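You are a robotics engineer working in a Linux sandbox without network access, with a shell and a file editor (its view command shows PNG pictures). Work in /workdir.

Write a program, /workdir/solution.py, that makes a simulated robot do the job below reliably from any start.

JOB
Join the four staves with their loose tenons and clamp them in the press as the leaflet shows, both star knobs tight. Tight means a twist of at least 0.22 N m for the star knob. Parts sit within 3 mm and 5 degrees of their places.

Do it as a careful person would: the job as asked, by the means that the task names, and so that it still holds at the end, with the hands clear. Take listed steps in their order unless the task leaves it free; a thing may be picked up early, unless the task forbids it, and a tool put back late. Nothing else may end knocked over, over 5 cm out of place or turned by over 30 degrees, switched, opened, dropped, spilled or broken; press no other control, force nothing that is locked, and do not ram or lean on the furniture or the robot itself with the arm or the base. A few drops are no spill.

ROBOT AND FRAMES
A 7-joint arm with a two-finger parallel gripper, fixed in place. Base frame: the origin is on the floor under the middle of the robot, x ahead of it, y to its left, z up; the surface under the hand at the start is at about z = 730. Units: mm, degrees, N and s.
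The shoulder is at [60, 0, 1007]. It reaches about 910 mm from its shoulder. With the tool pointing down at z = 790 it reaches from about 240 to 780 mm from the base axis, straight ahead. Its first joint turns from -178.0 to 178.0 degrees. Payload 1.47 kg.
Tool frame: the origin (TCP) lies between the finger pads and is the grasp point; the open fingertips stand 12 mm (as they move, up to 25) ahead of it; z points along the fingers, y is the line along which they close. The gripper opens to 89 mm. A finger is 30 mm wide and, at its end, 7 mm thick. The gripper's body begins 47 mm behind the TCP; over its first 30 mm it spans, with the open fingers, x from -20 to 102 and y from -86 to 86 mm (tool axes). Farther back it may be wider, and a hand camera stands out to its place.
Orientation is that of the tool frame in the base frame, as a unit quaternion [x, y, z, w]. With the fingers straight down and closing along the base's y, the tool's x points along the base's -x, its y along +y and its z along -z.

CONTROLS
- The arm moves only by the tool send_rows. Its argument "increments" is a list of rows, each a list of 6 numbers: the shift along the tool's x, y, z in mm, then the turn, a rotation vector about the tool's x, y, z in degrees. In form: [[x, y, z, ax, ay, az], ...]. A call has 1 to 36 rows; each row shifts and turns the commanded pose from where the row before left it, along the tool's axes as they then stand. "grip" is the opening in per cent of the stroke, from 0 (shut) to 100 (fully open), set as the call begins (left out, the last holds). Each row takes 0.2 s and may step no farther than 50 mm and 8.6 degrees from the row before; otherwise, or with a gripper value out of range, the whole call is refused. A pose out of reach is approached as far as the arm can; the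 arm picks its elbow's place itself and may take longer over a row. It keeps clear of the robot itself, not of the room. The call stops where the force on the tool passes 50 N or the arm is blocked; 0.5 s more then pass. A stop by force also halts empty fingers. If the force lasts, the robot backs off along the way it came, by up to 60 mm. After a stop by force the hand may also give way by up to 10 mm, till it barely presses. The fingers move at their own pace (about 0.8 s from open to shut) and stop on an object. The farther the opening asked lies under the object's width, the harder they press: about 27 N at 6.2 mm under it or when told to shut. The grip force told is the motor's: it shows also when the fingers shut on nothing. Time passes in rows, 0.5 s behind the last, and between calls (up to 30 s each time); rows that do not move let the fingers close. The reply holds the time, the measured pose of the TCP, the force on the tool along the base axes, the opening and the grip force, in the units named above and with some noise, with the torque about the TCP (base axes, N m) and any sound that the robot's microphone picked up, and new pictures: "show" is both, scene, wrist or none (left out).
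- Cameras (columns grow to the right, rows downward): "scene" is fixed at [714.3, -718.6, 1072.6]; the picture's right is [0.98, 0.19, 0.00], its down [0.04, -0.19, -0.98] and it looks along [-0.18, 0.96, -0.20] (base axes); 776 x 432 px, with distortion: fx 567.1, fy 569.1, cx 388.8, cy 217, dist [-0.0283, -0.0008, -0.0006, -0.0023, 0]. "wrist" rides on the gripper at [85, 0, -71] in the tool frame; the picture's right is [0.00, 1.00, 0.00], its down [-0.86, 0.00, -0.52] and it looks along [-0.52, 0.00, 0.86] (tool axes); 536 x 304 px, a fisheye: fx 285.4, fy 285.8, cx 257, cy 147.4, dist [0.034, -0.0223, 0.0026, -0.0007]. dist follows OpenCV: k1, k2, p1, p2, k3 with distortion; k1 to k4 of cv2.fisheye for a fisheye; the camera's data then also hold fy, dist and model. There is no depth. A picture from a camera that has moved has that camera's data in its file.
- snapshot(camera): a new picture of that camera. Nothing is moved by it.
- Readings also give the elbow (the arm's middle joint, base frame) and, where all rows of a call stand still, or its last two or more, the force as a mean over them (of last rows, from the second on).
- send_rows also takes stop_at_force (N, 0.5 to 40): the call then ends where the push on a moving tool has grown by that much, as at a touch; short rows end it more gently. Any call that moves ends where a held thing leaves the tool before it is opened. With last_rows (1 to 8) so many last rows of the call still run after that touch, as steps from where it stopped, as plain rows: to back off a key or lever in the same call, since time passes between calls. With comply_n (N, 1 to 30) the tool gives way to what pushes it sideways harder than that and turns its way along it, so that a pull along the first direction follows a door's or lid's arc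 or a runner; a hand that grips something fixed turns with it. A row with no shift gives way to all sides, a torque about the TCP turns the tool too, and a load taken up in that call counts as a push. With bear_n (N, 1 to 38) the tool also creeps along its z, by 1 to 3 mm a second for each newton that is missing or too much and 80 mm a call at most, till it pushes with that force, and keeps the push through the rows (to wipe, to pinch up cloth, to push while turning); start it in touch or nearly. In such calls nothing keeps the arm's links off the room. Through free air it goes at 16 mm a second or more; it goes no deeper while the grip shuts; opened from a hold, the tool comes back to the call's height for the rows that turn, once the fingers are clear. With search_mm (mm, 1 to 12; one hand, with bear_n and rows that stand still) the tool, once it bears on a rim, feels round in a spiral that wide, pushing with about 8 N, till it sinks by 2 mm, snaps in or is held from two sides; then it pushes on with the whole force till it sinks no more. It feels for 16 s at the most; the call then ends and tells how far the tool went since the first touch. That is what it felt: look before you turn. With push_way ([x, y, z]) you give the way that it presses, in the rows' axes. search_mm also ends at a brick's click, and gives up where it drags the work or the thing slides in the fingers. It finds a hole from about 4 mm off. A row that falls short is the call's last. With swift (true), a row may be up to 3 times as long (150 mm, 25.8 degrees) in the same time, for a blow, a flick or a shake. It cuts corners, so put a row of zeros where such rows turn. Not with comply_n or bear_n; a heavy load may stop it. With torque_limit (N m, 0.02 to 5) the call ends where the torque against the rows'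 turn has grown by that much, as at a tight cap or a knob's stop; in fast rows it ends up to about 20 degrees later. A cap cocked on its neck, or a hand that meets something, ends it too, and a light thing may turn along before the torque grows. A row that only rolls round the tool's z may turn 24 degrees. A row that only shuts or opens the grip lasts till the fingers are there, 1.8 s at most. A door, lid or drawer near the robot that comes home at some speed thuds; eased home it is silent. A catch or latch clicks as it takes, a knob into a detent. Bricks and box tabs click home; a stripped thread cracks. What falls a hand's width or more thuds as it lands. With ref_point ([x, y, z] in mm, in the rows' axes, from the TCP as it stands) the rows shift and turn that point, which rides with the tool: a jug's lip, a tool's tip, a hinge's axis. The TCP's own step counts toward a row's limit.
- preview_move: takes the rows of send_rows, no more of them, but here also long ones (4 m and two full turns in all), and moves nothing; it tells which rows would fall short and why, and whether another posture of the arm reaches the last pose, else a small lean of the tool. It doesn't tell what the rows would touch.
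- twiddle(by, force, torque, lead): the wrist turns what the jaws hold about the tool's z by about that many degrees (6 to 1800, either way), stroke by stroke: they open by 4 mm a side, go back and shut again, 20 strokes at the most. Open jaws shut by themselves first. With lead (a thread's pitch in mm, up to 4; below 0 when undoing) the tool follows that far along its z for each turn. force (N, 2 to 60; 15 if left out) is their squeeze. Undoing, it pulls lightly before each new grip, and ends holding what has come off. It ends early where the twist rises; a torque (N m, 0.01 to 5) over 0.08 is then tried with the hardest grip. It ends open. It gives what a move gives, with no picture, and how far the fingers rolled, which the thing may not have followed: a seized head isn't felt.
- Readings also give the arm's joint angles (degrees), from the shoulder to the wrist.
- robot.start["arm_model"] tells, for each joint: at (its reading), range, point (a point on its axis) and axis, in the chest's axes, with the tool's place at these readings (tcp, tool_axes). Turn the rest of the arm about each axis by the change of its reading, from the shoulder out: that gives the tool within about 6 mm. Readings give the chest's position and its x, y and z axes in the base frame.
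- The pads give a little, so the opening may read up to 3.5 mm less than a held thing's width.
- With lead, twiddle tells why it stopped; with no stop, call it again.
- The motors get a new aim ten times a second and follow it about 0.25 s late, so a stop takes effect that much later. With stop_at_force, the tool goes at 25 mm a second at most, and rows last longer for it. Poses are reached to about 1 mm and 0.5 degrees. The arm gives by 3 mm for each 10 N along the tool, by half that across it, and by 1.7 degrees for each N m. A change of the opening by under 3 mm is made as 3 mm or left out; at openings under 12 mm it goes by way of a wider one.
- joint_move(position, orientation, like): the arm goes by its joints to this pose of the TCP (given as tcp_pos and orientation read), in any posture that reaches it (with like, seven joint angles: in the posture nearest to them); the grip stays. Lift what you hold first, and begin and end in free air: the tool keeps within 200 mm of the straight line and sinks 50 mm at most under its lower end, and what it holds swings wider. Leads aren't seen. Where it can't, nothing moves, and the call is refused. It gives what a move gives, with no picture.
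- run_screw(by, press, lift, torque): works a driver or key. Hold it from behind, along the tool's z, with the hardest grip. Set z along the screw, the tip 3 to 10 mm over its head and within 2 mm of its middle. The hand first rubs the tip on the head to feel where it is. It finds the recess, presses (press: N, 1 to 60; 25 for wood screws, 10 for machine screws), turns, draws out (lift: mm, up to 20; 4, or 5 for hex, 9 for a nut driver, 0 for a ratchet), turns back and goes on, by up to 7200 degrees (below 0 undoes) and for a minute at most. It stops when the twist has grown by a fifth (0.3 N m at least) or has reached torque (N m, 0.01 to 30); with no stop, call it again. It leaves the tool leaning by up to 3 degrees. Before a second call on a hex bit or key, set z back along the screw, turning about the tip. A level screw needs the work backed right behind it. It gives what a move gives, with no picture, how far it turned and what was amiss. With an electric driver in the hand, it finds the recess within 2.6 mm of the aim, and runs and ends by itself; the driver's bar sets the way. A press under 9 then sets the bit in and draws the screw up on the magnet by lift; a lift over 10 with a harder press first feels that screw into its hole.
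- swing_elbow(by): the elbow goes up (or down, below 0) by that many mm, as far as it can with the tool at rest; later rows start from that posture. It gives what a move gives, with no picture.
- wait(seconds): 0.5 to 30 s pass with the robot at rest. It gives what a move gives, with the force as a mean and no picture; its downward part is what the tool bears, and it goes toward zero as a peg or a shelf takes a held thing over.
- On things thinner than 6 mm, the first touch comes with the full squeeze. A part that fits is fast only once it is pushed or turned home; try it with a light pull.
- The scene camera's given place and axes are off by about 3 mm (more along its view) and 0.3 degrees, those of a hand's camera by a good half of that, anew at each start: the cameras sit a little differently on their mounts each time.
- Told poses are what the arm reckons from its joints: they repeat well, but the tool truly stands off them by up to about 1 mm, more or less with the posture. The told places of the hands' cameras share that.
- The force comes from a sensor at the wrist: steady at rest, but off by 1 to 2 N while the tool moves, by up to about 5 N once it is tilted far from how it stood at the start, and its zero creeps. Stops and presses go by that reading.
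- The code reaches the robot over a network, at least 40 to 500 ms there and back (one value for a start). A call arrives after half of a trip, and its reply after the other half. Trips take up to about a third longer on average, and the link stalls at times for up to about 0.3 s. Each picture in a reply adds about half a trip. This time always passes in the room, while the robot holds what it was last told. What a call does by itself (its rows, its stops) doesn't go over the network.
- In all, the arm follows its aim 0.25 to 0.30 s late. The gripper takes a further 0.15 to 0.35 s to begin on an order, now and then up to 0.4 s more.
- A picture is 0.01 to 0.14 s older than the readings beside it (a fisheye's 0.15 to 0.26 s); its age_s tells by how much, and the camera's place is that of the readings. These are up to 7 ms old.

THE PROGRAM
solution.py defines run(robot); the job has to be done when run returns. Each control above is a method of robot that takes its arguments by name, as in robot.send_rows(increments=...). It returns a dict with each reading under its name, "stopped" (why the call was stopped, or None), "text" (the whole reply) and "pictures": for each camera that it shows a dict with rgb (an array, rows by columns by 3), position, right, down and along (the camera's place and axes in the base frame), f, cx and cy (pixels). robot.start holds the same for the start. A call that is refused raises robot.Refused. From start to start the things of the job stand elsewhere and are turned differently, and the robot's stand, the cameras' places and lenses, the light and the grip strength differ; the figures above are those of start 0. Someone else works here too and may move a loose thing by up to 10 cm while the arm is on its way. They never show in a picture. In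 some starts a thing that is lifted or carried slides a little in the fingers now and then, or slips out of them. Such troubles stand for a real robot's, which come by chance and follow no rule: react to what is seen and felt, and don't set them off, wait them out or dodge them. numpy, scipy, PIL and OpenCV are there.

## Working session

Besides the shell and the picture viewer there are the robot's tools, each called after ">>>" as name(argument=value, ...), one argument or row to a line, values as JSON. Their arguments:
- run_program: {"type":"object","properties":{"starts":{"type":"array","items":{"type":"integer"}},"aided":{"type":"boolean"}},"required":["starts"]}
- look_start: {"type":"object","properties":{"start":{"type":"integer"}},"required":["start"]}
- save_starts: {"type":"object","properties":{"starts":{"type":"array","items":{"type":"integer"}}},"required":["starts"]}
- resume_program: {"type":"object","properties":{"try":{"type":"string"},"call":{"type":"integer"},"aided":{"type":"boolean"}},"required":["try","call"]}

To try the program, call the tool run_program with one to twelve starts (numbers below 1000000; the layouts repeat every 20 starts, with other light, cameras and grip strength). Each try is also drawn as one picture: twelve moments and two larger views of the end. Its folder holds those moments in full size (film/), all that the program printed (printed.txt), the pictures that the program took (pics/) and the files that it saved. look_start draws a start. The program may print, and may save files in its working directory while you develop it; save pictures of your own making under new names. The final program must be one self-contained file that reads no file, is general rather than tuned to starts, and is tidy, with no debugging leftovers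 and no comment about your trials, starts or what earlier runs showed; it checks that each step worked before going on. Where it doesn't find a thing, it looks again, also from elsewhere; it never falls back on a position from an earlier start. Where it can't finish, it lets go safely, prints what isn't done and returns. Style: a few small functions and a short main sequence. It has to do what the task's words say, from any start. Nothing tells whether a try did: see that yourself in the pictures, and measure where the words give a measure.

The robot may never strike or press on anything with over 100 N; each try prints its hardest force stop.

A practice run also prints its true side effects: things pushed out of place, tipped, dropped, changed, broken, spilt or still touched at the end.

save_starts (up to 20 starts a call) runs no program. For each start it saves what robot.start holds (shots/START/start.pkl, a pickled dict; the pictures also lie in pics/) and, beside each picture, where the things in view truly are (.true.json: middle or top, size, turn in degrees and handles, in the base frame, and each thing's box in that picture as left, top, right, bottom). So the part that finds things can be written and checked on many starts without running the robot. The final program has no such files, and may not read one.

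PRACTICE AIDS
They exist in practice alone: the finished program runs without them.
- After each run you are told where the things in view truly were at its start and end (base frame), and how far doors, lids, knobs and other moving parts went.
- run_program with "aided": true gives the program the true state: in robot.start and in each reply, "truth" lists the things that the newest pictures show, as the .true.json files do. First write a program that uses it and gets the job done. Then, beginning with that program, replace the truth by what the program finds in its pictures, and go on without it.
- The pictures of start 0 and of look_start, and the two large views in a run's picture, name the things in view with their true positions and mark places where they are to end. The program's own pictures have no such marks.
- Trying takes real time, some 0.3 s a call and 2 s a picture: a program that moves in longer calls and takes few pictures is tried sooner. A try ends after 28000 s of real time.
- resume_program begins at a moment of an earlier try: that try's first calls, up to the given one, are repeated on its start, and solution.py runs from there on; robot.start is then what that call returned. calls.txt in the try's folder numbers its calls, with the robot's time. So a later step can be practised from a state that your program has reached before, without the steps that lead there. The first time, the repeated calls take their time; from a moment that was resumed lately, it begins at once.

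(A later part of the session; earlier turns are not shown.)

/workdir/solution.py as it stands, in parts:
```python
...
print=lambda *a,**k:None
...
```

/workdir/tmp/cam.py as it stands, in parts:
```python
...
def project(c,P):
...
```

View /workdir/tmp/a.png

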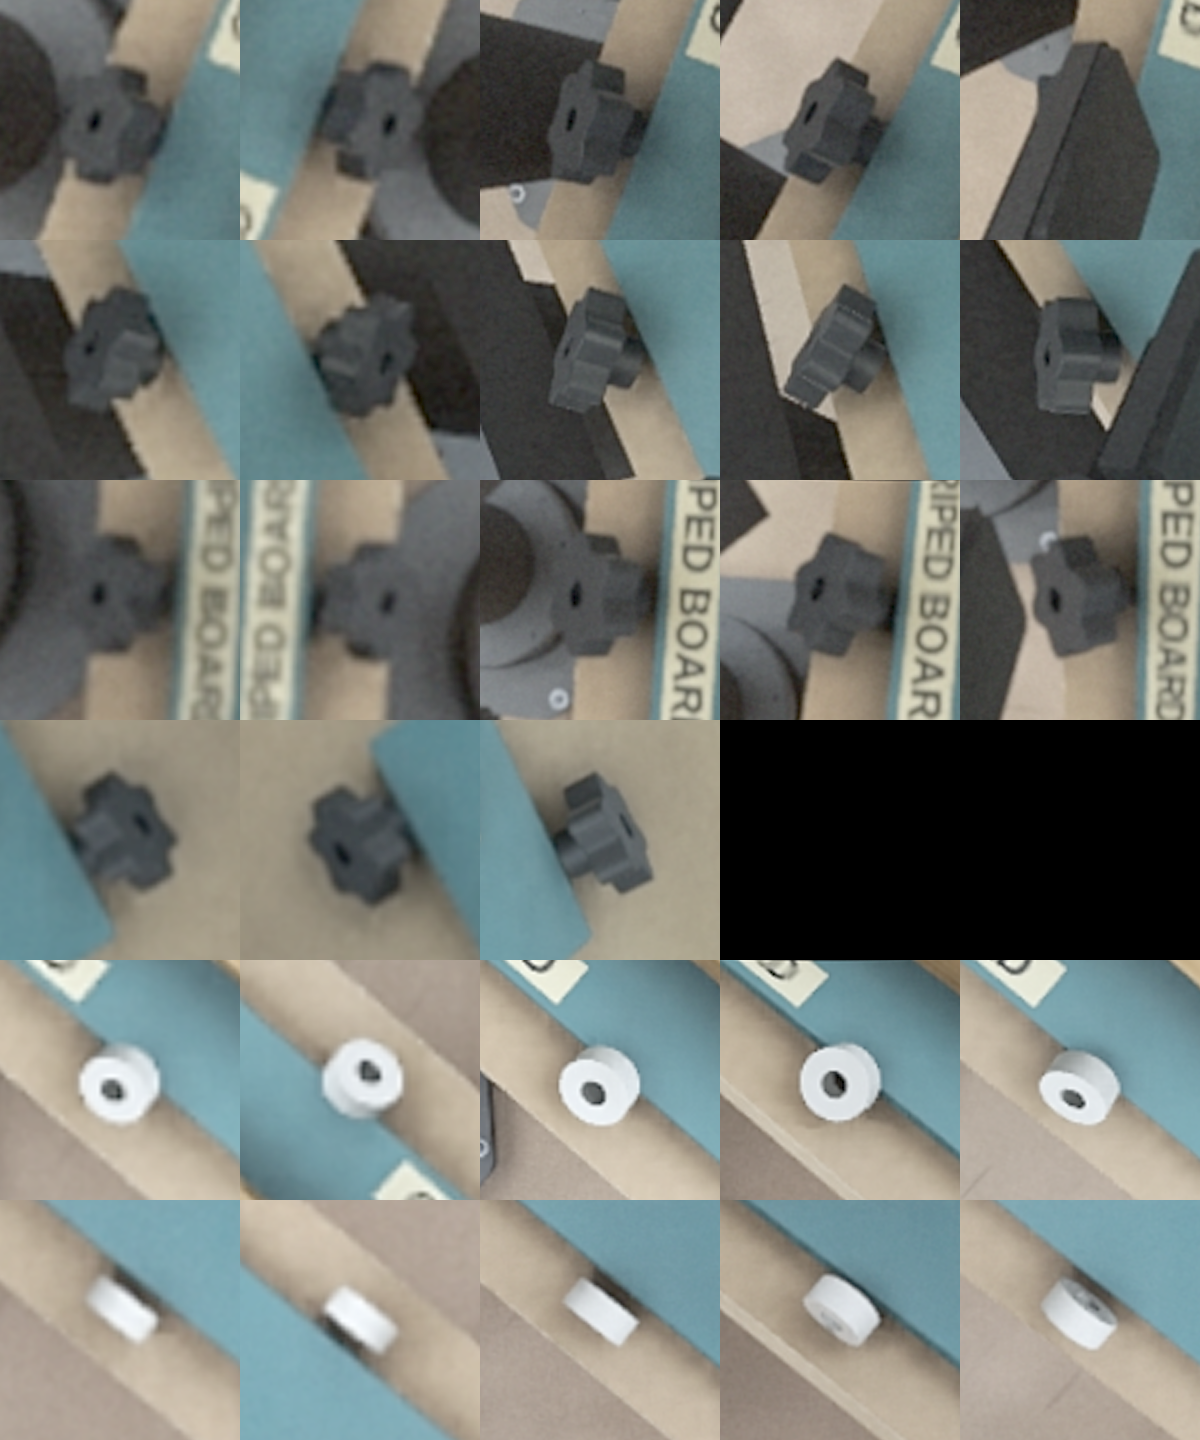

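```bash
cd /workdir; cat > tmp/data.py <<'E'
import pickle,glob,os,numpy as np
def rundir(s): return glob.glob(f'/workdir/runs/01[234]_start{s}')[0]
def pic(s,n): return pickle.load(open(f'{rundir(s)}/{n}.pkl','rb'))
def views(s): return [pic(s,f'v{k}') for k in range(9) if os.path.exists(f'{rundir(s)}/v{k}.pkl')]
def start(s): return pic(s,'start')
def truth(s):
    T=[]
    for v in views(s)+[start(s)]:
        for t in v['truth'] or []:
            if not any(t['name']==u['name'] and np.linalg.norm(np.subtract(t['centre'],u['centre']))<5 for u in T): T.append(t)
    return T
NEW=[123,127,130,133,135,138]; ALL=list(range(100,120))+NEW
E
python - <<'E'
import sys; sys.path.insert(0,'tmp')
from data import *; from cam import *
from collections import defaultdict
S=defaultdict(list); M=[]
for s in ALL:
    T=truth(s)
    for c in views(s):
        L=np.log(c['rgb'].astype(np.float32)+10)
        mat=(L[...,1]-L[...,0]>.3)&(L[...,2]-L[...,0]>.3)
        if mat.mean()<.03: continue
        m=np.median(L[mat],0); M.append(m)
        pr=[t for t in T if t['name']=='panel press'][0]
        for t in T+[dict(pr,name='table'),dict(pr,name='label')]:
            a=np.radians(t['yaw']); u=np.array([np.cos(a),np.sin(a),0]); v=np.array([-u[1],u[0],0]); P=np.array([*t['centre'][:2],t['foot_top_z'][1]]); n=t['name']
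            if 'stave' in n or 'bar' in n: Q=P+np.linspace(-25,25,9)[:,None]*u
            elif 'press' in n: P[2]=782; Q=P+np.linspace(-90,90,9)[:,None]*u+25*v
            elif 'table' in n: P[2]=730; Q=P+np.linspace(100,300,9)[:,None]*u+150*v
            elif 'label' in n: P[2]=740; Q=P+np.linspace(-50,50,9)[:,None]*u-188*v
            elif 'block' in n: Q=P+np.linspace(-60,60,9)[:,None]*u
            elif 'knob' in n: Q=P+10*np.array([u,v,-u,-v])
            elif 'spacer' in n: Q=P+8*np.array([u,v,-u,-v])
            elif 'tenon' in n: Q=P+np.linspace(-4,4,3)[:,None]*u
            else: continue
            if t['tilt']>5: continue
            q=project(c,Q)
            if (q<3).any() or (q[:,0]>532).any() or (q[:,1]>180).any() : continue
            x=np.median(L[q[:,1].round().astype(int),q[:,0].round().astype(int)],0); y=x-m
            S[n].append([y.mean(),y[0]-y[1],y[1]-y[2],x.mean(),x[0]-x[1],x[1]-x[2]])
np.set_printoptions(precision=2,suppress=True,linewidth=200)
M=np.array(M); print('mat',M.mean(0),M.mean(1).std(),(M[:,0]-M[:,1]).std(),(M[:,1]-M[:,2]).std())
for n,x in S.items():
    x=np.array(x); print(f'{n:14}',len(x),np.median(x,0),'sd',(np.percentile(x,90,0)-np.percentile(x,10,0))/2.56)
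E
```

```text
mat [4.19 4.6  4.65] 0.15850241 0.03459752 0.03203394
maple stave    32 [0.87 0.43 0.17 5.23 0.03 0.13] sd [0.07 0.02 0.01 0.1  0.02 0.03]
walnut stave   30 [-0.24  0.65  0.22  4.12  0.25  0.17] sd [0.08 0.03 0.02 0.13 0.04 0.04]
cherry stave   25 [0.06 0.92 0.4  4.42 0.52 0.35] sd [0.07 0.02 0.02 0.09 0.03 0.04]
beech stave    29 [0.58 0.6  0.37 4.94 0.2  0.33] sd [0.07 0.02 0.02 0.1  0.03 0.03]
loose tenon    195 [0.34 0.6  0.31 4.94 0.17 0.25] sd [0.1  0.04 0.05 0.2  0.04 0.06]
clamp bar      53 [0.35 0.61 0.45 4.85 0.2  0.38] sd [0.1  0.02 0.02 0.11 0.03 0.03]
nylon spacer   74 [ 0.74  0.4   0.07  5.27 -0.02  0.01] sd [0.12 0.02 0.02 0.16 0.04 0.03]
table          15 [0.17 0.55 0.3  4.76 0.15 0.24] sd [0.05 0.02 0.01 0.12 0.03 0.04]
label          60 [-0.09  0.05  0.01  4.42 -0.34 -0.03] sd [0.28 0.24 0.17 0.29 0.24 0.16]
star knob      61 [-0.58  0.37  0.02  4.03 -0.05 -0.06] sd [0.14 0.02 0.01 0.23 0.03 0.03]
tenon block    20 [0.53 0.51 0.2  5.11 0.08 0.13] sd [0.04 0.02 0.02 0.12 0.03 0.03]
panel press    13 [0.63 0.56 0.3  5.09 0.16 0.23] sd [0.07 0.01 0.02 0.08 0.02 0.03]
```

```bash
cd /workdir
mkdir -p src; cat > src/a_geometry.py <<'E'
"""Stack four staves with loose tenons in the panel press and clamp them with bar, spacers and knobs.

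Poses are 4x4 matrices in the base frame (mm). A thing's own frame lies in the middle of its top
face, with x along its length and z up.
"""
from dataclasses import dataclass
from itertools import product

import cv2
import numpy as np
from numpy.linalg import inv, norm
from scipy.spatial.transform import Rotation


# ---------------------------------------------------------------- geometry

def rigid(rotation, position):
    pose = np.eye(4)
    pose[:3, :3], pose[:3, 3] = rotation, position
    return pose


def frame(x=0, y=0, z=0, yaw=0, pitch=0, roll=0):
    return rigid(Rotation.from_euler("ZYX", [yaw, pitch, roll], degrees=True).as_matrix(), [x, y, z])


def from_row(row):
    """The pose for a shift and a rotation vector in degrees."""
    return rigid(Rotation.from_rotvec(row[3:], degrees=True).as_matrix(), row[:3])


def to_row(pose):
    return np.r_[pose[:3, 3], Rotation.from_matrix(pose[:3, :3]).as_rotvec(degrees=True)]


def apply(pose, points):
    return points @ pose[:3, :3].T + pose[:3, 3]


def raised(pose, height):
    return frame(z=height) @ pose


def unit(vectors):
    return vectors / (norm(vectors, axis=-1, keepdims=True) + 1e-9)


def heading(vector):
    return np.degrees(np.arctan2(vector[1], vector[0]))


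def tilt(pose):
    return np.degrees(np.arccos(np.clip(pose[2, 2], -1, 1)))


def rectangle(length, width):
    return np.array([[1, -1], [1, 1], [-1, 1], [-1, -1]]) * [length / 2, width / 2]


def circle(diameter, sides=16, lobes=0):
    angle = np.arange(sides) * 2 * np.pi / sides
    return (diameter / 2 + lobes * np.cos(6 * angle))[:, None] * np.c_[np.cos(angle), np.sin(angle)]


def oblong(length, width):
    ring = circle(width, 6)[:, ::-1] * [-1, 1]
    return ring + np.sign(ring[:, :1].round(3)) * [(length - width) / 2, 0]
E
cat > src/b_parts.py <<'E'


# ---------------------------------------------------------------- the parts

def outline_edges(outline, height):
    """Samples (point, tangent, the normals of both faces) on the edges of an upright prism."""
    up, samples = np.array([0, 0, 1.0]), []
    corners = np.c_[outline, np.zeros(len(outline))]
    for before, a, b in zip(np.roll(corners, 1, 0), corners, np.roll(corners, -1, 0)):
        along, count = unit(b - a), max(1, int(norm(b - a) ** 0.6))
        side = np.cross(along, up)
        for share in (np.arange(count) + 0.8) / (count + 0.6):
            samples.append([a + share * (b - a), along, up, side if height else up])
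            if height:
                samples.append([a + share * (b - a) - height * up, along, -up, side])
    return samples


class Shape:
    """A prism with holes in its top. colour: log brightness, red/green and green/blue against the mat."""

    def __init__(self, outline, height, colour, holes=()):
        self.outline, self.holes, self.colour = outline, holes, np.array(colour)
        self.size = np.r_[np.ptp(outline, axis=0), height]
        self.edges = np.array(outline_edges(outline, height) + [s for h in holes for s in outline_edges(h, 0)])


def pair(outline, x):
    return [outline + [x, 0], outline - [x, 0]]


def stave(height, mortise, colour):
    return Shape(rectangle(228, 18), height, colour, pair(oblong(20.6, 6.6), mortise) if mortise else ())


ROD_X = 138
SHAPES = {
    "mat": Shape(rectangle(860, 330), 10, (0, 0, 0)),
    "press": Shape(rectangle(320, 80), 30, (0.63, 0.56, 0.30), [rectangle(229, 19)]),
    "block": Shape(rectangle(150, 90), 17, (0.53, 0.51, 0.20)),
    "walnut": stave(42, 70, (-0.24, 0.65, 0.22)),
    "maple": stave(34, 45, (0.87, 0.43, 0.17)),
    "cherry": stave(36, 80, (0.06, 0.92, 0.40)),
    "beech": stave(38, 0, (0.58, 0.60, 0.37)),
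    "bar": Shape(rectangle(320, 32), 22, (0.35, 0.61, 0.45), pair(circle(10, 8), ROD_X)),
    "tenon": Shape(oblong(20, 6), 18, (0.34, 0.60, 0.31)),
    "spacer": Shape(circle(23.6), 10, (0.74, 0.40, 0.07), [circle(9, 8)]),
    "knob": Shape(circle(37.4, 36, lobes=2.3), 14, (-0.58, 0.37, 0.02), [circle(8, 8)]),
}
E
cat > src/c_vision.py <<'E'


# ---------------------------------------------------------------- seeing

TO_COLOUR = np.array([[1 / 3, 1 / 3, 1 / 3], [1, -1, 0], [0, 1, -1]])


class View:
    """A wrist picture in log colours, with what the hand hides blanked out."""

    def __init__(self, picture, hidden=()):
        self.lens = picture
        self.camera = rigid(np.array([picture[k] for k in ("right", "down", "along")]).T, picture["position"])
        self.image = np.log(cv2.GaussianBlur(picture["rgb"].astype(np.float32), (0, 0), 0.6) + 10)
        teal = (self.image[..., 1:].min(2) - self.image[..., 0]) > 0.3
        self.mat_share = teal.mean()
        self.image -= np.median(self.image[teal], 0) if self.mat_share > 0.01 else np.float32([4.2, 4.6, 4.65])
        for points in hidden:
            hull = cv2.convexHull(self.pixels(apply(inv(self.camera), points)).round().astype(np.int32))
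            cv2.fillConvexPoly(self.image, hull, (np.nan,) * 3)

    def pixels(self, points):
        """Fisheye projection of points given in the camera's frame."""
        angle = np.arctan2(norm(points[..., :2], axis=-1), points[..., 2])
        radius = angle * np.polyval([*self.lens["dist"][3::-1], 1], angle ** 2)
        scale, centre = [self.lens["f"], self.lens["fy"]], [self.lens["cx"], self.lens["cy"]]
        return (unit(points[..., :2]) * radius[..., None] * scale + centre).astype(np.float32)

    def sample(self, points):
        return cv2.remap(self.image, self.pixels(points), None, cv2.INTER_LINEAR, borderValue=(np.nan,) * 3)


def edge_offsets(view, shape, pose, reach):
    """Search across each visible edge of a thing whose pose in the camera's frame is given.

    Returns per sample: the offset of the best edge in pixels, its strength (0 to 1) and how
    the offset answers to a small move of the thing and of the camera.
    """
    points, tangents, face_a, face_b = shape.edges.transpose(1, 0, 2)
    rays = points - inv(pose)[:3, 3]
    seen = np.minimum((rays * face_a).sum(1), (rays * face_b).sum(1)) < 0
    points, across = points[seen], unit(np.cross(rays, tangents))[seen]
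    pixel = norm(rays[seen], axis=1, keepdims=True) / view.lens["f"]
    steps = np.arange(-reach - 1, reach + 1.1, 0.5)
    colours = view.sample(apply(pose, points[:, None] + (across * pixel)[:, None] * steps[:, None]))
    slope, steps = norm(colours[:, 2:] - colours[:, :-2], axis=2), steps[1:-1]
    before, here, after = slope[:, :-2], slope[:, 1:-1], slope[:, 2:]
    merit = np.where((here >= before) & (here >= after), here / (here + 0.15), 0)
    merit *= np.exp(-0.7 * (steps[1:-1] / reach) ** 2)
    best = np.arange(len(merit)), merit.argmax(1)
    offset = steps[1:-1][best[1]] + 0.25 * ((after - before) / (2 * here - before - after + 1e-6))[best]
    strength = np.where(merit[best] > 0, here[best] ** 2 / (here[best] ** 2 + 0.1 ** 2), 0)
    seen_across, seen_points = across @ pose[:3, :3].T, apply(pose, points)
    answer = np.c_[across, np.radians(np.cross(points, across)),
                   -seen_across, -np.radians(np.cross(seen_points, seen_across))] / pixel
    valid = np.isfinite(slope).all(1)
    return np.where(merit[best] > 0, offset, reach)[valid], strength[valid], answer[valid]


def fit(views, shape, start, spread, mount, reaches=(6, 4, 3, 2, 2)):
    """Pull a shape's edges onto those in the views.

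    spread: how far the pose (6 values) and the camera's mount (6 more, if given) may be off.
    Returns the share of the edges that were met, the pose and the mount.
    """
    free = len(spread)
    change, prior = np.zeros(12), np.diag(1 / np.square(spread))
    for reach in reaches:
        pose, seat = start @ from_row(change[:6]), mount @ from_row(change[6:])
        found = [edge_offsets(view, shape, inv(view.camera @ seat) @ pose, reach) for view in views]
        offset, strength, answer = (np.concatenate(column) for column in zip(*found))
        answer, step = answer[:, :free], np.zeros(free)
        for width in reach * np.array([1, 0.5, 0.25, 0.2]):
            weighted = answer.T * strength / (1 + ((offset - answer @ step) / width) ** 2) ** 2
            step = np.linalg.solve(weighted @ answer + prior, weighted @ offset - prior @ change[:free])
        change[:free] += step
    met = (strength * np.exp(-((offset - answer @ step) / 0.8) ** 2)).sum() / max(len(offset), 0.2 * len(shape.edges))
    return met, start @ from_row(change[:6]), mount @ from_row(change[6:])
E
cat > tmp/lib.py <<'E'
import sys,glob; sys.path.insert(0,'/workdir/tmp')
from data import *
exec(''.join(open(f).read() for f in sorted(glob.glob('/workdir/src/[a-e]_*.py'))))
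np.set_printoptions(precision=2,suppress=True,linewidth=200)
NAME={'walnut stave':'walnut','maple stave':'maple','cherry stave':'cherry','beech stave':'beech','clamp bar':'bar','nylon spacer':'spacer','star knob':'knob','panel press':'press','tenon block':'block','loose tenon':'tenon','striped board parts board':'mat','striped board leaflet':'leaflet'}
def tpose(t):
    z=782 if t['name']=='panel press' else t['foot_top_z'][1]
    if t['tilt']>10: z=t['centre'][2]
    return frame(*t['centre'][:2],z,t['yaw'])
def toolof(c): return rigid(c['R'],c['tcp'])
def fingers(c):
    w=c['opening']/2; g=np.array(list(product(np.linspace(-17,17,3),(-1,22),np.linspace(-45,15+max(0,(89-2*w)/4),5))))
    return [apply(toolof(c),(g+[0,w,0])*[1,s,1]) for s in(1,-1)]
def V(c): return View(c,fingers(c))
def draw(c,items,mount=np.eye(4),k=3,crop=None):
    v=View(c); im=cv2.resize(c['rgb'],None,fx=k,fy=k,interpolation=cv2.INTER_CUBIC); im=(255*(im/255)**.7).astype(np.uint8)
    for shape,pose in items:
        M=inv(v.camera@mount)@pose; P,T,A,B=shape.edges.transpose(1,0,2); r=P-inv(M)[:3,3]; seen=np.minimum((r*A).sum(1),(r*B).sum(1))<0
        q=(v.pixels(apply(M,P[seen]))+.5)*k-.5
        for x,y in q: cv2.circle(im,(int(x*16),int(y*16)),16,(255,0,0),-1,cv2.LINE_AA,4)
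    if crop:
        x,y=q.mean(0).astype(int); im=cv2.getRectSubPix(im,(crop,crop),(float(x),float(y)))
    return im
def save(ims,n=3,f='a'):
    ims=list(ims)
    while len(ims)%n: ims.append(ims[0]*0)
    cv2.imwrite(f'/workdir/tmp/{f}.png',np.vstack([np.hstack(ims[i:i+n]) for i in range(0,len(ims),n)])[:,:,::-1])
E
cat > tmp/t1.py <<'E'
from lib import *
import time
for s in NEW:
    T=truth(s); pr=[t for t in T if t['name']=='panel press'][0]; P0=tpose(pr)
    cs=[pic(s,n) for n in('c00','c01','c02','c10','c11','c12')]; vs=[V(c) for c in cs]
    t=time.time(); met,P,M=fit(vs,SHAPES['press'],P0,[5,5,2,.01,.01,2,2,2,2,.2,.2,.2],np.eye(4),(8,6,4,3,2,2,2))
    print(s,round(met,2),to_row(inv(P0)@P),to_row(M),round(time.time()-t,2))
save([draw(c,[(SHAPES['press'],P)],M,k=1.5) for c in cs[:4]],2)
E
cd tmp; python t1.py
```

```text
123 0.66 [ 0.91  0.57 -0.   -0.   -0.    0.29] [-0.61 -0.32  1.85  0.12  0.06  0.06] 0.08
127 0.77 [ 0.08  1.19 -0.62 -0.    0.   -0.  ] [ 0.26  1.65  2.39 -0.12  0.01  0.02] 0.06
130 0.82 [ 0.51 -0.92  0.85 -0.    0.    0.06] [-0.05 -0.08  3.11  0.08 -0.07 -0.21] 0.06
133 0.54 [-1.58  0.77 -0.53  0.    0.   -0.01] [-0.6   0.89  0.51  0.02 -0.12 -0.01] 0.07
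135 0.67 [-0.08  0.67 -0.39 -0.   -0.   -0.06] [-1.56  0.74 -1.39  0.03  0.09 -0.  ] 0.08
138 0.78 [-1.    0.41 -0.41 -0.    0.    0.03] [-0.15  1.54  1.7  -0.04 -0.01 -0.09] 0.06
```

View /workdir/tmp/a.png

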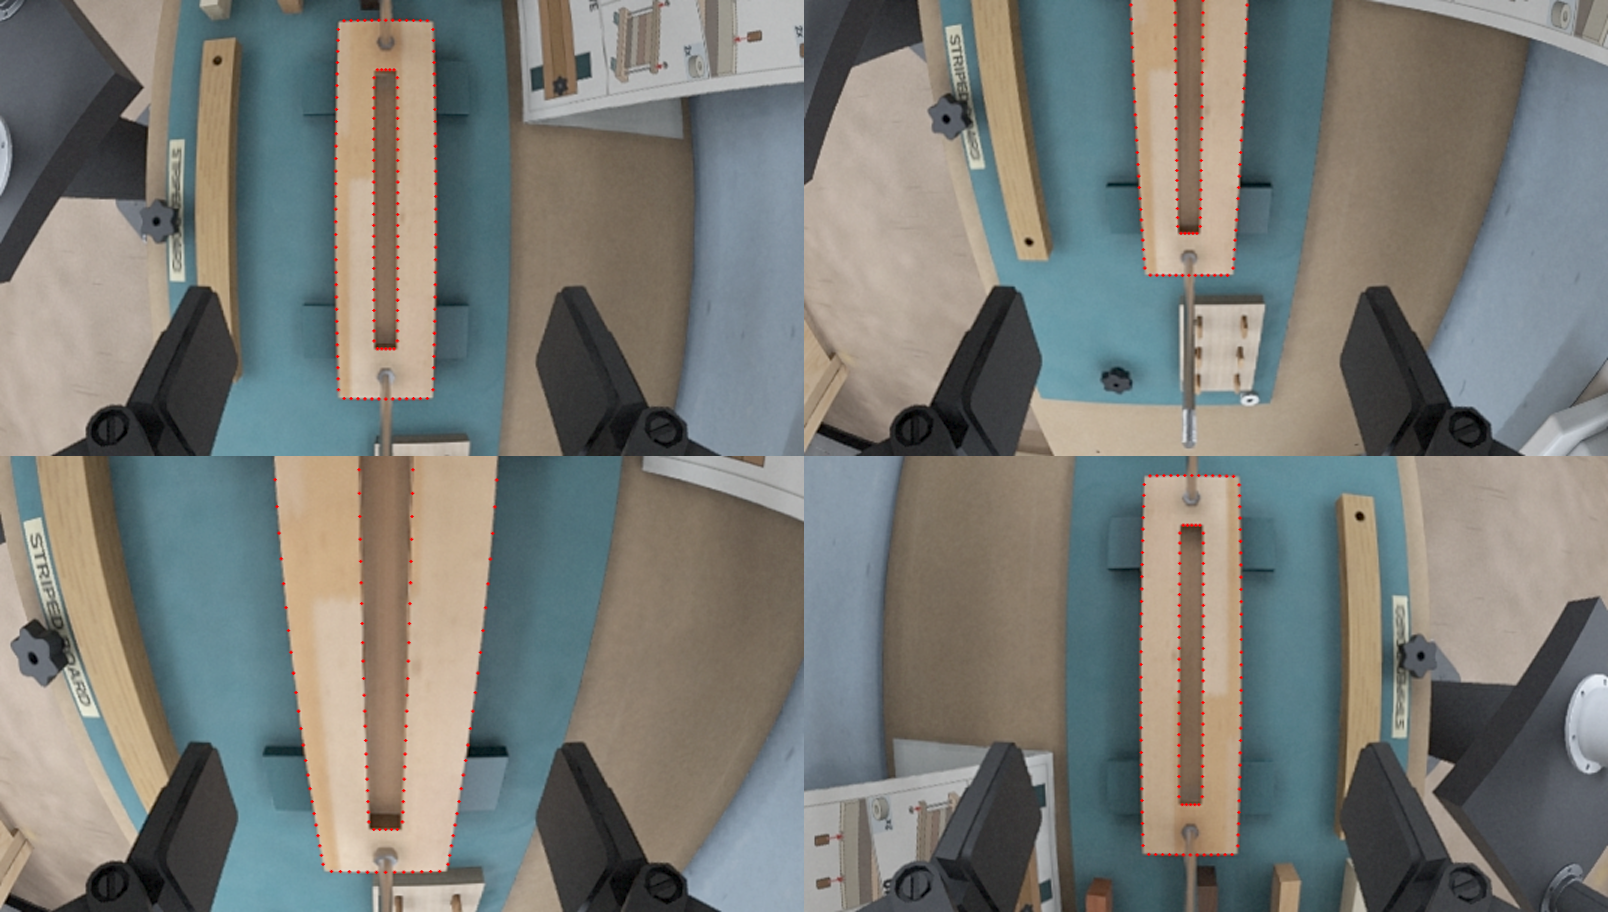

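```bash
cd /workdir/tmp; cat > t2.py <<'E'
from lib import *
from cam import project
s=130
T=truth(s); pr=[t for t in T if t['name']=='panel press'][0]; P0=tpose(pr)
cs=[pic(s,n) for n in('c00','c01','c02','c10','c11','c12')]; vs=[V(c) for c in cs]
met,P,M=fit(vs,SHAPES['press'],P0,[5,5,2,.01,.01,2,2,2,2,.2,.2,.2],np.eye(4),(8,6,4,3,2,2,2))
def R(c,pose,x0,y0,w,h,k,z=0):
    v=View(c); U,W=np.meshgrid(x0+(np.arange(w*k)+.5)/k,y0+(np.arange(h*k)+.5)/k); Q=np.stack([U,W,U*0+z],-1)
    im=cv2.remap(c['rgb'],v.pixels(apply(inv(v.camera@M)@pose,Q)),None,cv2.INTER_CUBIC); im=(255*(im/255)**.7).astype(np.uint8)
    for t in range(int(np.ceil(x0/5))*5,x0+w,5): im[::8,int((t-x0)*k)]=(255,0,0) if t%10 else (255,255,0)
    for t in range(int(np.ceil(y0/5))*5,y0+h,5): im[int((t-y0)*k),::8]=(255,0,0) if t%10 else (255,255,0)
    return im
ims=[R(cs[2],P,100,-25,65,50,8),R(cs[5],P,-165,-25,65,50,8),R(cs[2],P,-20,-25,65,50,8)]
import cam
def old(n): return pickle.load(open(f'/workdir/runs/{n}.pkl','rb'))
M=np.eye(4)
for n,name,sh in(('005_start12/k1','star knob','knob'),('005_start12/s0','nylon spacer','spacer'),('005_start12/b0','clamp bar','bar'),('005_start12/t0','loose tenon','tenon'),('005_start12/m0','walnut stave','walnut'),('005_start12/t2','loose tenon','tenon')):
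    c=old(n); ts=[t for t in c['truth'] if t['name']==name]; t=min(ts,key=lambda t:norm(project(c,t['centre'])-[257,120]))
    met,Q,_=fit([V(c)],SHAPES[sh],tpose(t),[5,5,1,.01,.01,10],M,(8,6,4,3,2,2)); print(n,met,to_row(inv(tpose(t))@Q))
    x0=-32
    if sh=='bar': x0=min((100,-165),key=lambda x:norm(project(c,apply(Q,np.array([x+32,0,0])))-[257,120]))
    if sh=='walnut': x0=min((55,-120),key=lambda x:norm(project(c,apply(Q,np.array([x+32,0,0])))-[257,120]))
    ims.append(R(c,Q,x0,-25,65,50,8))
save(ims)
E
python t2.py
```

```text
005_start12/k1 0.35205297863472285 [ 2.61 -0.64 -1.03  0.    0.   -0.19]
005_start12/s0 0.45009505902428754 [ 2.34 -2.86  0.38  0.    0.   -0.85]
005_start12/b0 0.884225787657509 [ 1.42  2.69 -0.4  -0.    0.    0.32]
005_start12/t0 0.47323487694887506 [ 0.16  2.25  0.02  0.   -0.    0.06]
005_start12/m0 0.5160617586889005 [ 0.38  3.21 -0.3   0.    0.    0.23]
005_start12/t2 0.3192759238982594 [1.58 0.58 0.02 0.   0.   1.23]
```

View /workdir/tmp/a.png

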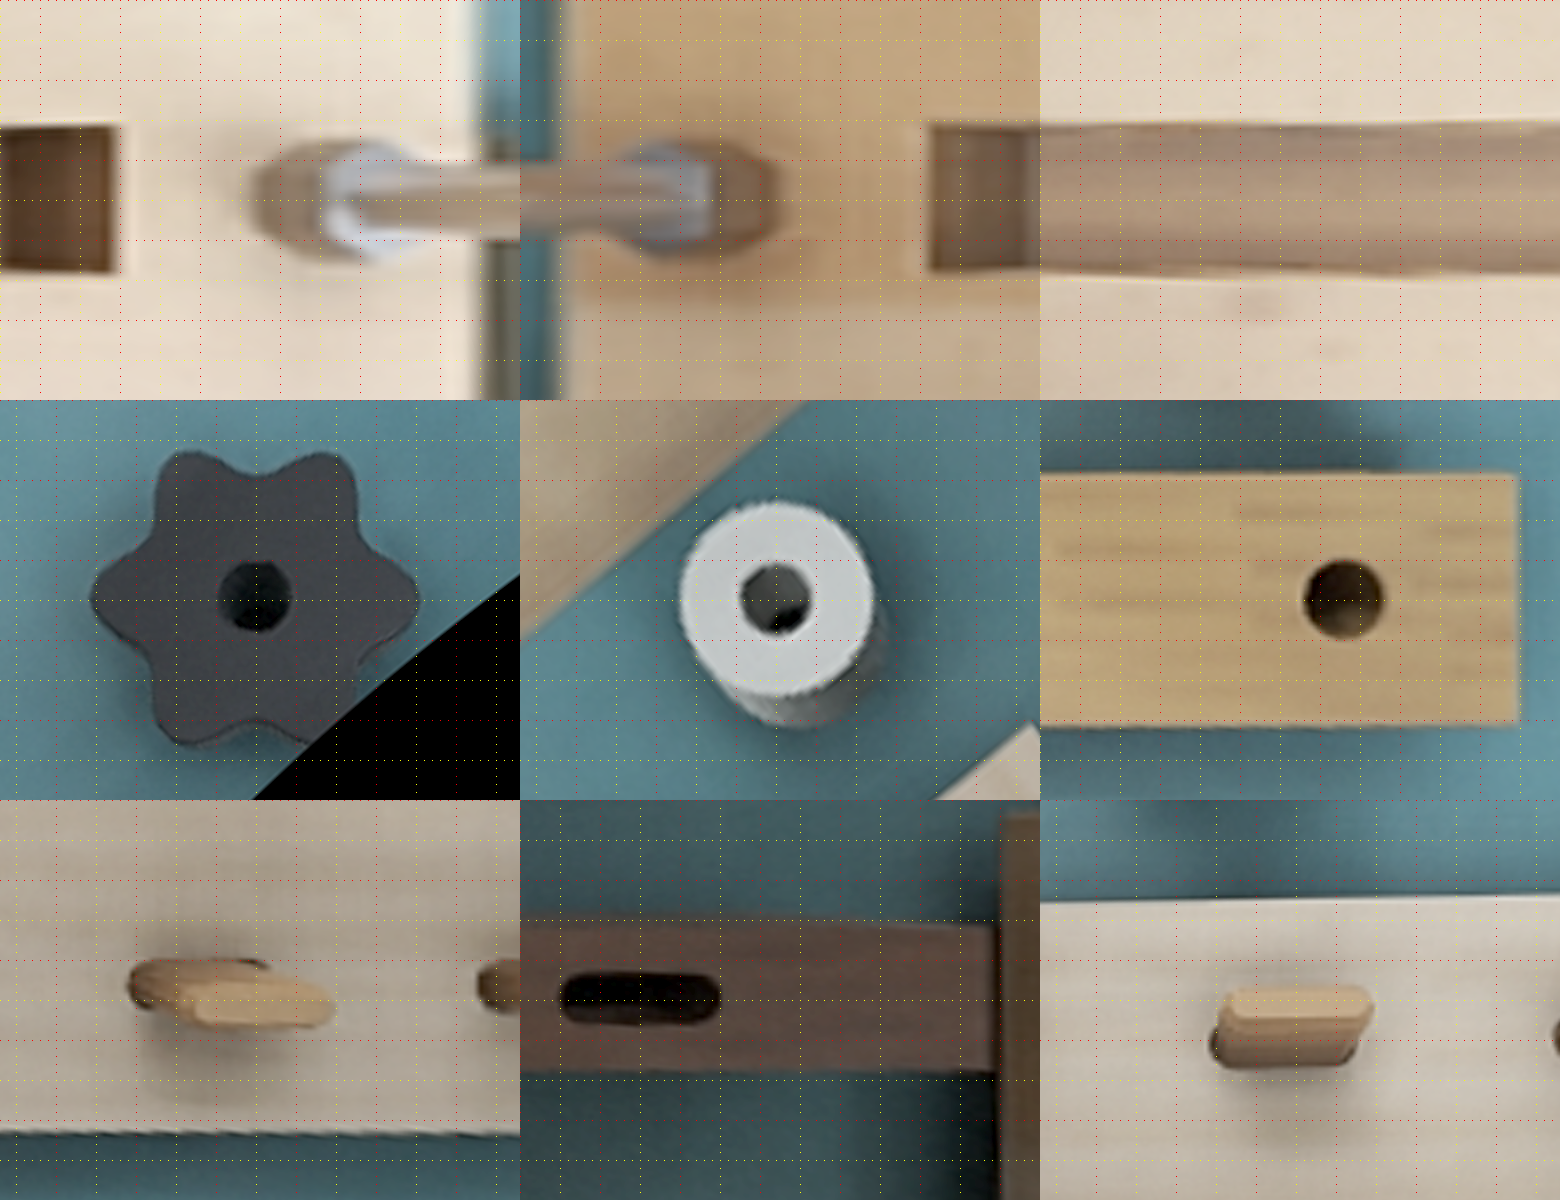

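```bash
cd /workdir; python - <<'E'
import re
s=open('src/b_parts.py').read()
s=s.replace("rectangle(229, 19)","rectangle(228.6, 18.6)").replace("circle(23.6)","circle(24)").replace("circle(37.4, 36, lobes=2.3), 14, (-0.58, 0.37, 0.02), [circle(8, 8)]","circle(37, 36, lobes=2.4), 14, (-0.58, 0.37, 0.02), [circle(9.4, 8)]").replace("circle(9, 8)","circle(9.4, 8)").replace("circle(10, 8)","circle(10.6, 8)")
open('src/b_parts.py','w').write(s)
s=open('src/c_vision.py').read()
s=s.replace('''        self.image = np.log(cv2.GaussianBlur(picture["rgb"].astype(np.float32), (0, 0), 0.6) + 10)
        teal = (self.image[..., 1:].min(2) - self.image[..., 0]) > 0.3
        self.mat_share = teal.mean()
        self.image -= np.median(self.image[teal], 0) if self.mat_share > 0.01 else np.float32([4.2, 4.6, 4.65])
''','''        self.image = cv2.GaussianBlur(picture["rgb"].astype(np.float32), (0, 0), 0.6) + 10
        teal = self.image[..., 1:].min(2) > 1.35 * self.image[..., 0]
        self.mat_share = teal.mean()
        self.image /= np.median(self.image[teal], 0) if self.mat_share > 0.01 else np.float32([66, 99, 105])
''').replace("in log colours,","in colours relative to the mat,")
s=s.replace('''    merit = np.where((here >= before) & (here >= after), here / (here + 0.15), 0)
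''','''    contrast = here / colours[:, 2:-2].mean(2)
    merit = np.where((here >= before) & (here >= after), contrast / (contrast + 0.15), 0)
''').replace("here[best] ** 2 / (here[best] ** 2 + 0.1 ** 2)","contrast[best] ** 2 / (contrast[best] ** 2 + 0.1 ** 2)")
open('src/c_vision.py','w').write(s)
E
cd tmp; cat > t1.py <<'E'
from lib import *
import time
for s in NEW:
    T=truth(s); pr=[t for t in T if t['name']=='panel press'][0]; P0=tpose(pr)
    cs=[pic(s,n) for n in('c00','c01','c02','c10','c11','c12')]; vs=[V(c) for c in cs]
    t=time.time(); met,P,M=fit(vs,SHAPES['press'],P0,[5,5,2,.01,.01,2,2,2,2,.2,.2,.2],np.eye(4),(8,6,4,3,2,2,2))
    print(s,round(met,2),to_row(inv(P0)@P),to_row(M),round(time.time()-t,2))
    for v in vs:
        pose=inv(v.camera@M)@P; o,st,a=edge_offsets(v,SHAPES['press'],pose,2)
        m=o/norm(a[:,:3],axis=1)**0
        y=np.abs(a[:,1])>np.abs(a[:,0]); r=[]
        for sh in (Shape(rectangle(320,80),0,0),Shape(rectangle(228.6,18.6),0,0)):
            o,st,a=edge_offsets(v,sh,pose,2); y=np.abs(a[:,1])>np.abs(a[:,0]); r+=[np.median(o[y]),np.median(o[~y])]
        m,Q,_=fit([v],SHAPES['press'],P,[5,5,.01,.01,.01,2],M,(2,2,2))
        print('    ',np.array(r),round(m,2),to_row(inv(P)@Q)[[0,1,5]])
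E
python t1.py
```

```text
123 0.86 [ 0.9   0.54  0.05 -0.   -0.    0.11] [-0.58 -0.66  0.84  0.06  0.04  0.23] 0.06
     [ 0.14 -0.05 -0.17  0.  ] 0.9 [-0.03  0.26 -0.05]
     [ 0.05 -0.03 -0.05 -0.21] 0.89 [-0.15 -0.07  0.03]
     [ 0.01  0.27 -0.    0.38] 0.84 [ 0.56 -0.08 -0.02]
     [ 0.06  0.01 -0.14  0.37] 0.89 [-0.14  0.13 -0.02]
     [ 0.04 -0.15 -0.1   0.01] 0.91 [ 0.27  0.1  -0.01]
     [-0.08  0.    0.15 -0.35] 0.8 [ 0.12 -0.12  0.04]
127 0.86 [ 0.12  1.16 -0.09 -0.    0.   -0.04] [ 0.27  1.87  1.19 -0.1  -0.    0.09] 0.07
     [0.13 0.07 0.21 0.31] 0.88 [0.08 0.09 0.03]
     [-0.   -0.45  0.09  0.4 ] 0.87 [-0.67  0.12 -0.03]
     [-0.06 -0.07  0.28  0.3 ] 0.83 [ 0.05 -0.04 -0.04]
     [ 0.05 -0.03 -0.02  0.23] 0.92 [-0.   -0.01  0.05]
     [ 0.07 -0.41  0.    0.37] 0.89 [0.58 0.11 0.  ]
     [-0.11  0.04  0.1   0.85] 0.79 [-0.36 -0.09 -0.02]
130 0.84 [ 0.58 -0.92  0.95  0.    0.    0.05] [-0.2  -0.53  2.26  0.02 -0.03 -0.18] 0.07
     [-0.07  0.05  0.09  0.46] 0.89 [ 0.05 -0.09 -0.01]
     [-0.01 -0.14  0.24  0.04] 0.87 [-0.25  0.27  0.02]
     [-0.03  0.    0.38  0.11] 0.8 [ 0.09 -0.05  0.01]
     [ 0.08 -0.01  0.4   0.07] 0.87 [-0.03 -0.02 -0.03]
     [ 0.01 -0.39  0.18  0.33] 0.88 [0.54 0.14 0.02]
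     [-0.1   0.29  0.26 -0.11] 0.8 [-0.09 -0.07  0.02]
133 0.83 [-1.43  0.71 -0.63  0.   -0.   -0.02] [-1.09  0.92 -0.62  0.03  0.03  0.03] 0.11
     [ 0.27 -0.07 -0.25 -0.42] 0.84 [-0.14  0.11 -0.12]
     [ 0.22  0.11 -0.27 -0.22] 0.84 [ 0.11 -0.01 -0.02]
     [ 0.09  0.01 -0.27 -0.01] 0.81 [-0.02 -0.03 -0.01]
     [ 0.31 -0.1  -0.26 -0.12] 0.84 [-0.06  0.17 -0.02]
     [ 0.2   0.   -0.18  0.03] 0.89 [-0.04  0.09  0.02]
     [-0.06 -0.04 -0.28 -0.15] 0.82 [ 0.2  -0.04  0.04]
135 0.87 [-0.09  0.57 -0.48  0.   -0.   -0.02] [-1.64 -0.08 -2.4  -0.07  0.12 -0.  ] 0.15
     [ 0.06 -0.09 -0.08  0.12] 0.92 [-0.04  0.06  0.06]
     [ 0.11  0.09 -0.05  0.01] 0.9 [ 0.09 -0.09  0.02]
     [-0.01 -0.05 -0.2   0.36] 0.8 [ 0.09  0.01 -0.02]
     [-0.02 -0.13 -0.06  0.09] 0.91 [-0.03  0.11  0.  ]
     [ 0.07 -0.29 -0.02  0.2 ] 0.9 [ 0.27 -0.07  0.  ]
     [-0.15  0.02 -0.15  0.23] 0.81 [-0.08 -0.04 -0.04]
138 0.87 [-0.91  0.35  0.13  0.    0.    0.09] [-0.26  1.26  0.25 -0.08  0.03 -0.14] 0.06
     [ 0.05 -0.02  0.02  0.15] 0.92 [ 0.   -0.05 -0.02]
     [-0.   -0.52  0.05  0.16] 0.89 [-0.85  0.14  0.06]
     [-0.17  0.06  0.21 -0.  ] 0.82 [ 0.1  -0.04 -0.  ]
     [-0.03  0.12  0.05  0.31] 0.91 [ 0.04  0.   -0.01]
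     [ 0.04 -0.48  0.06  0.07] 0.88 [0.78 0.05 0.01]
     [-0.09  0.2   0.12  0.06] 0.81 [-0.26 -0.05 -0.03]
```

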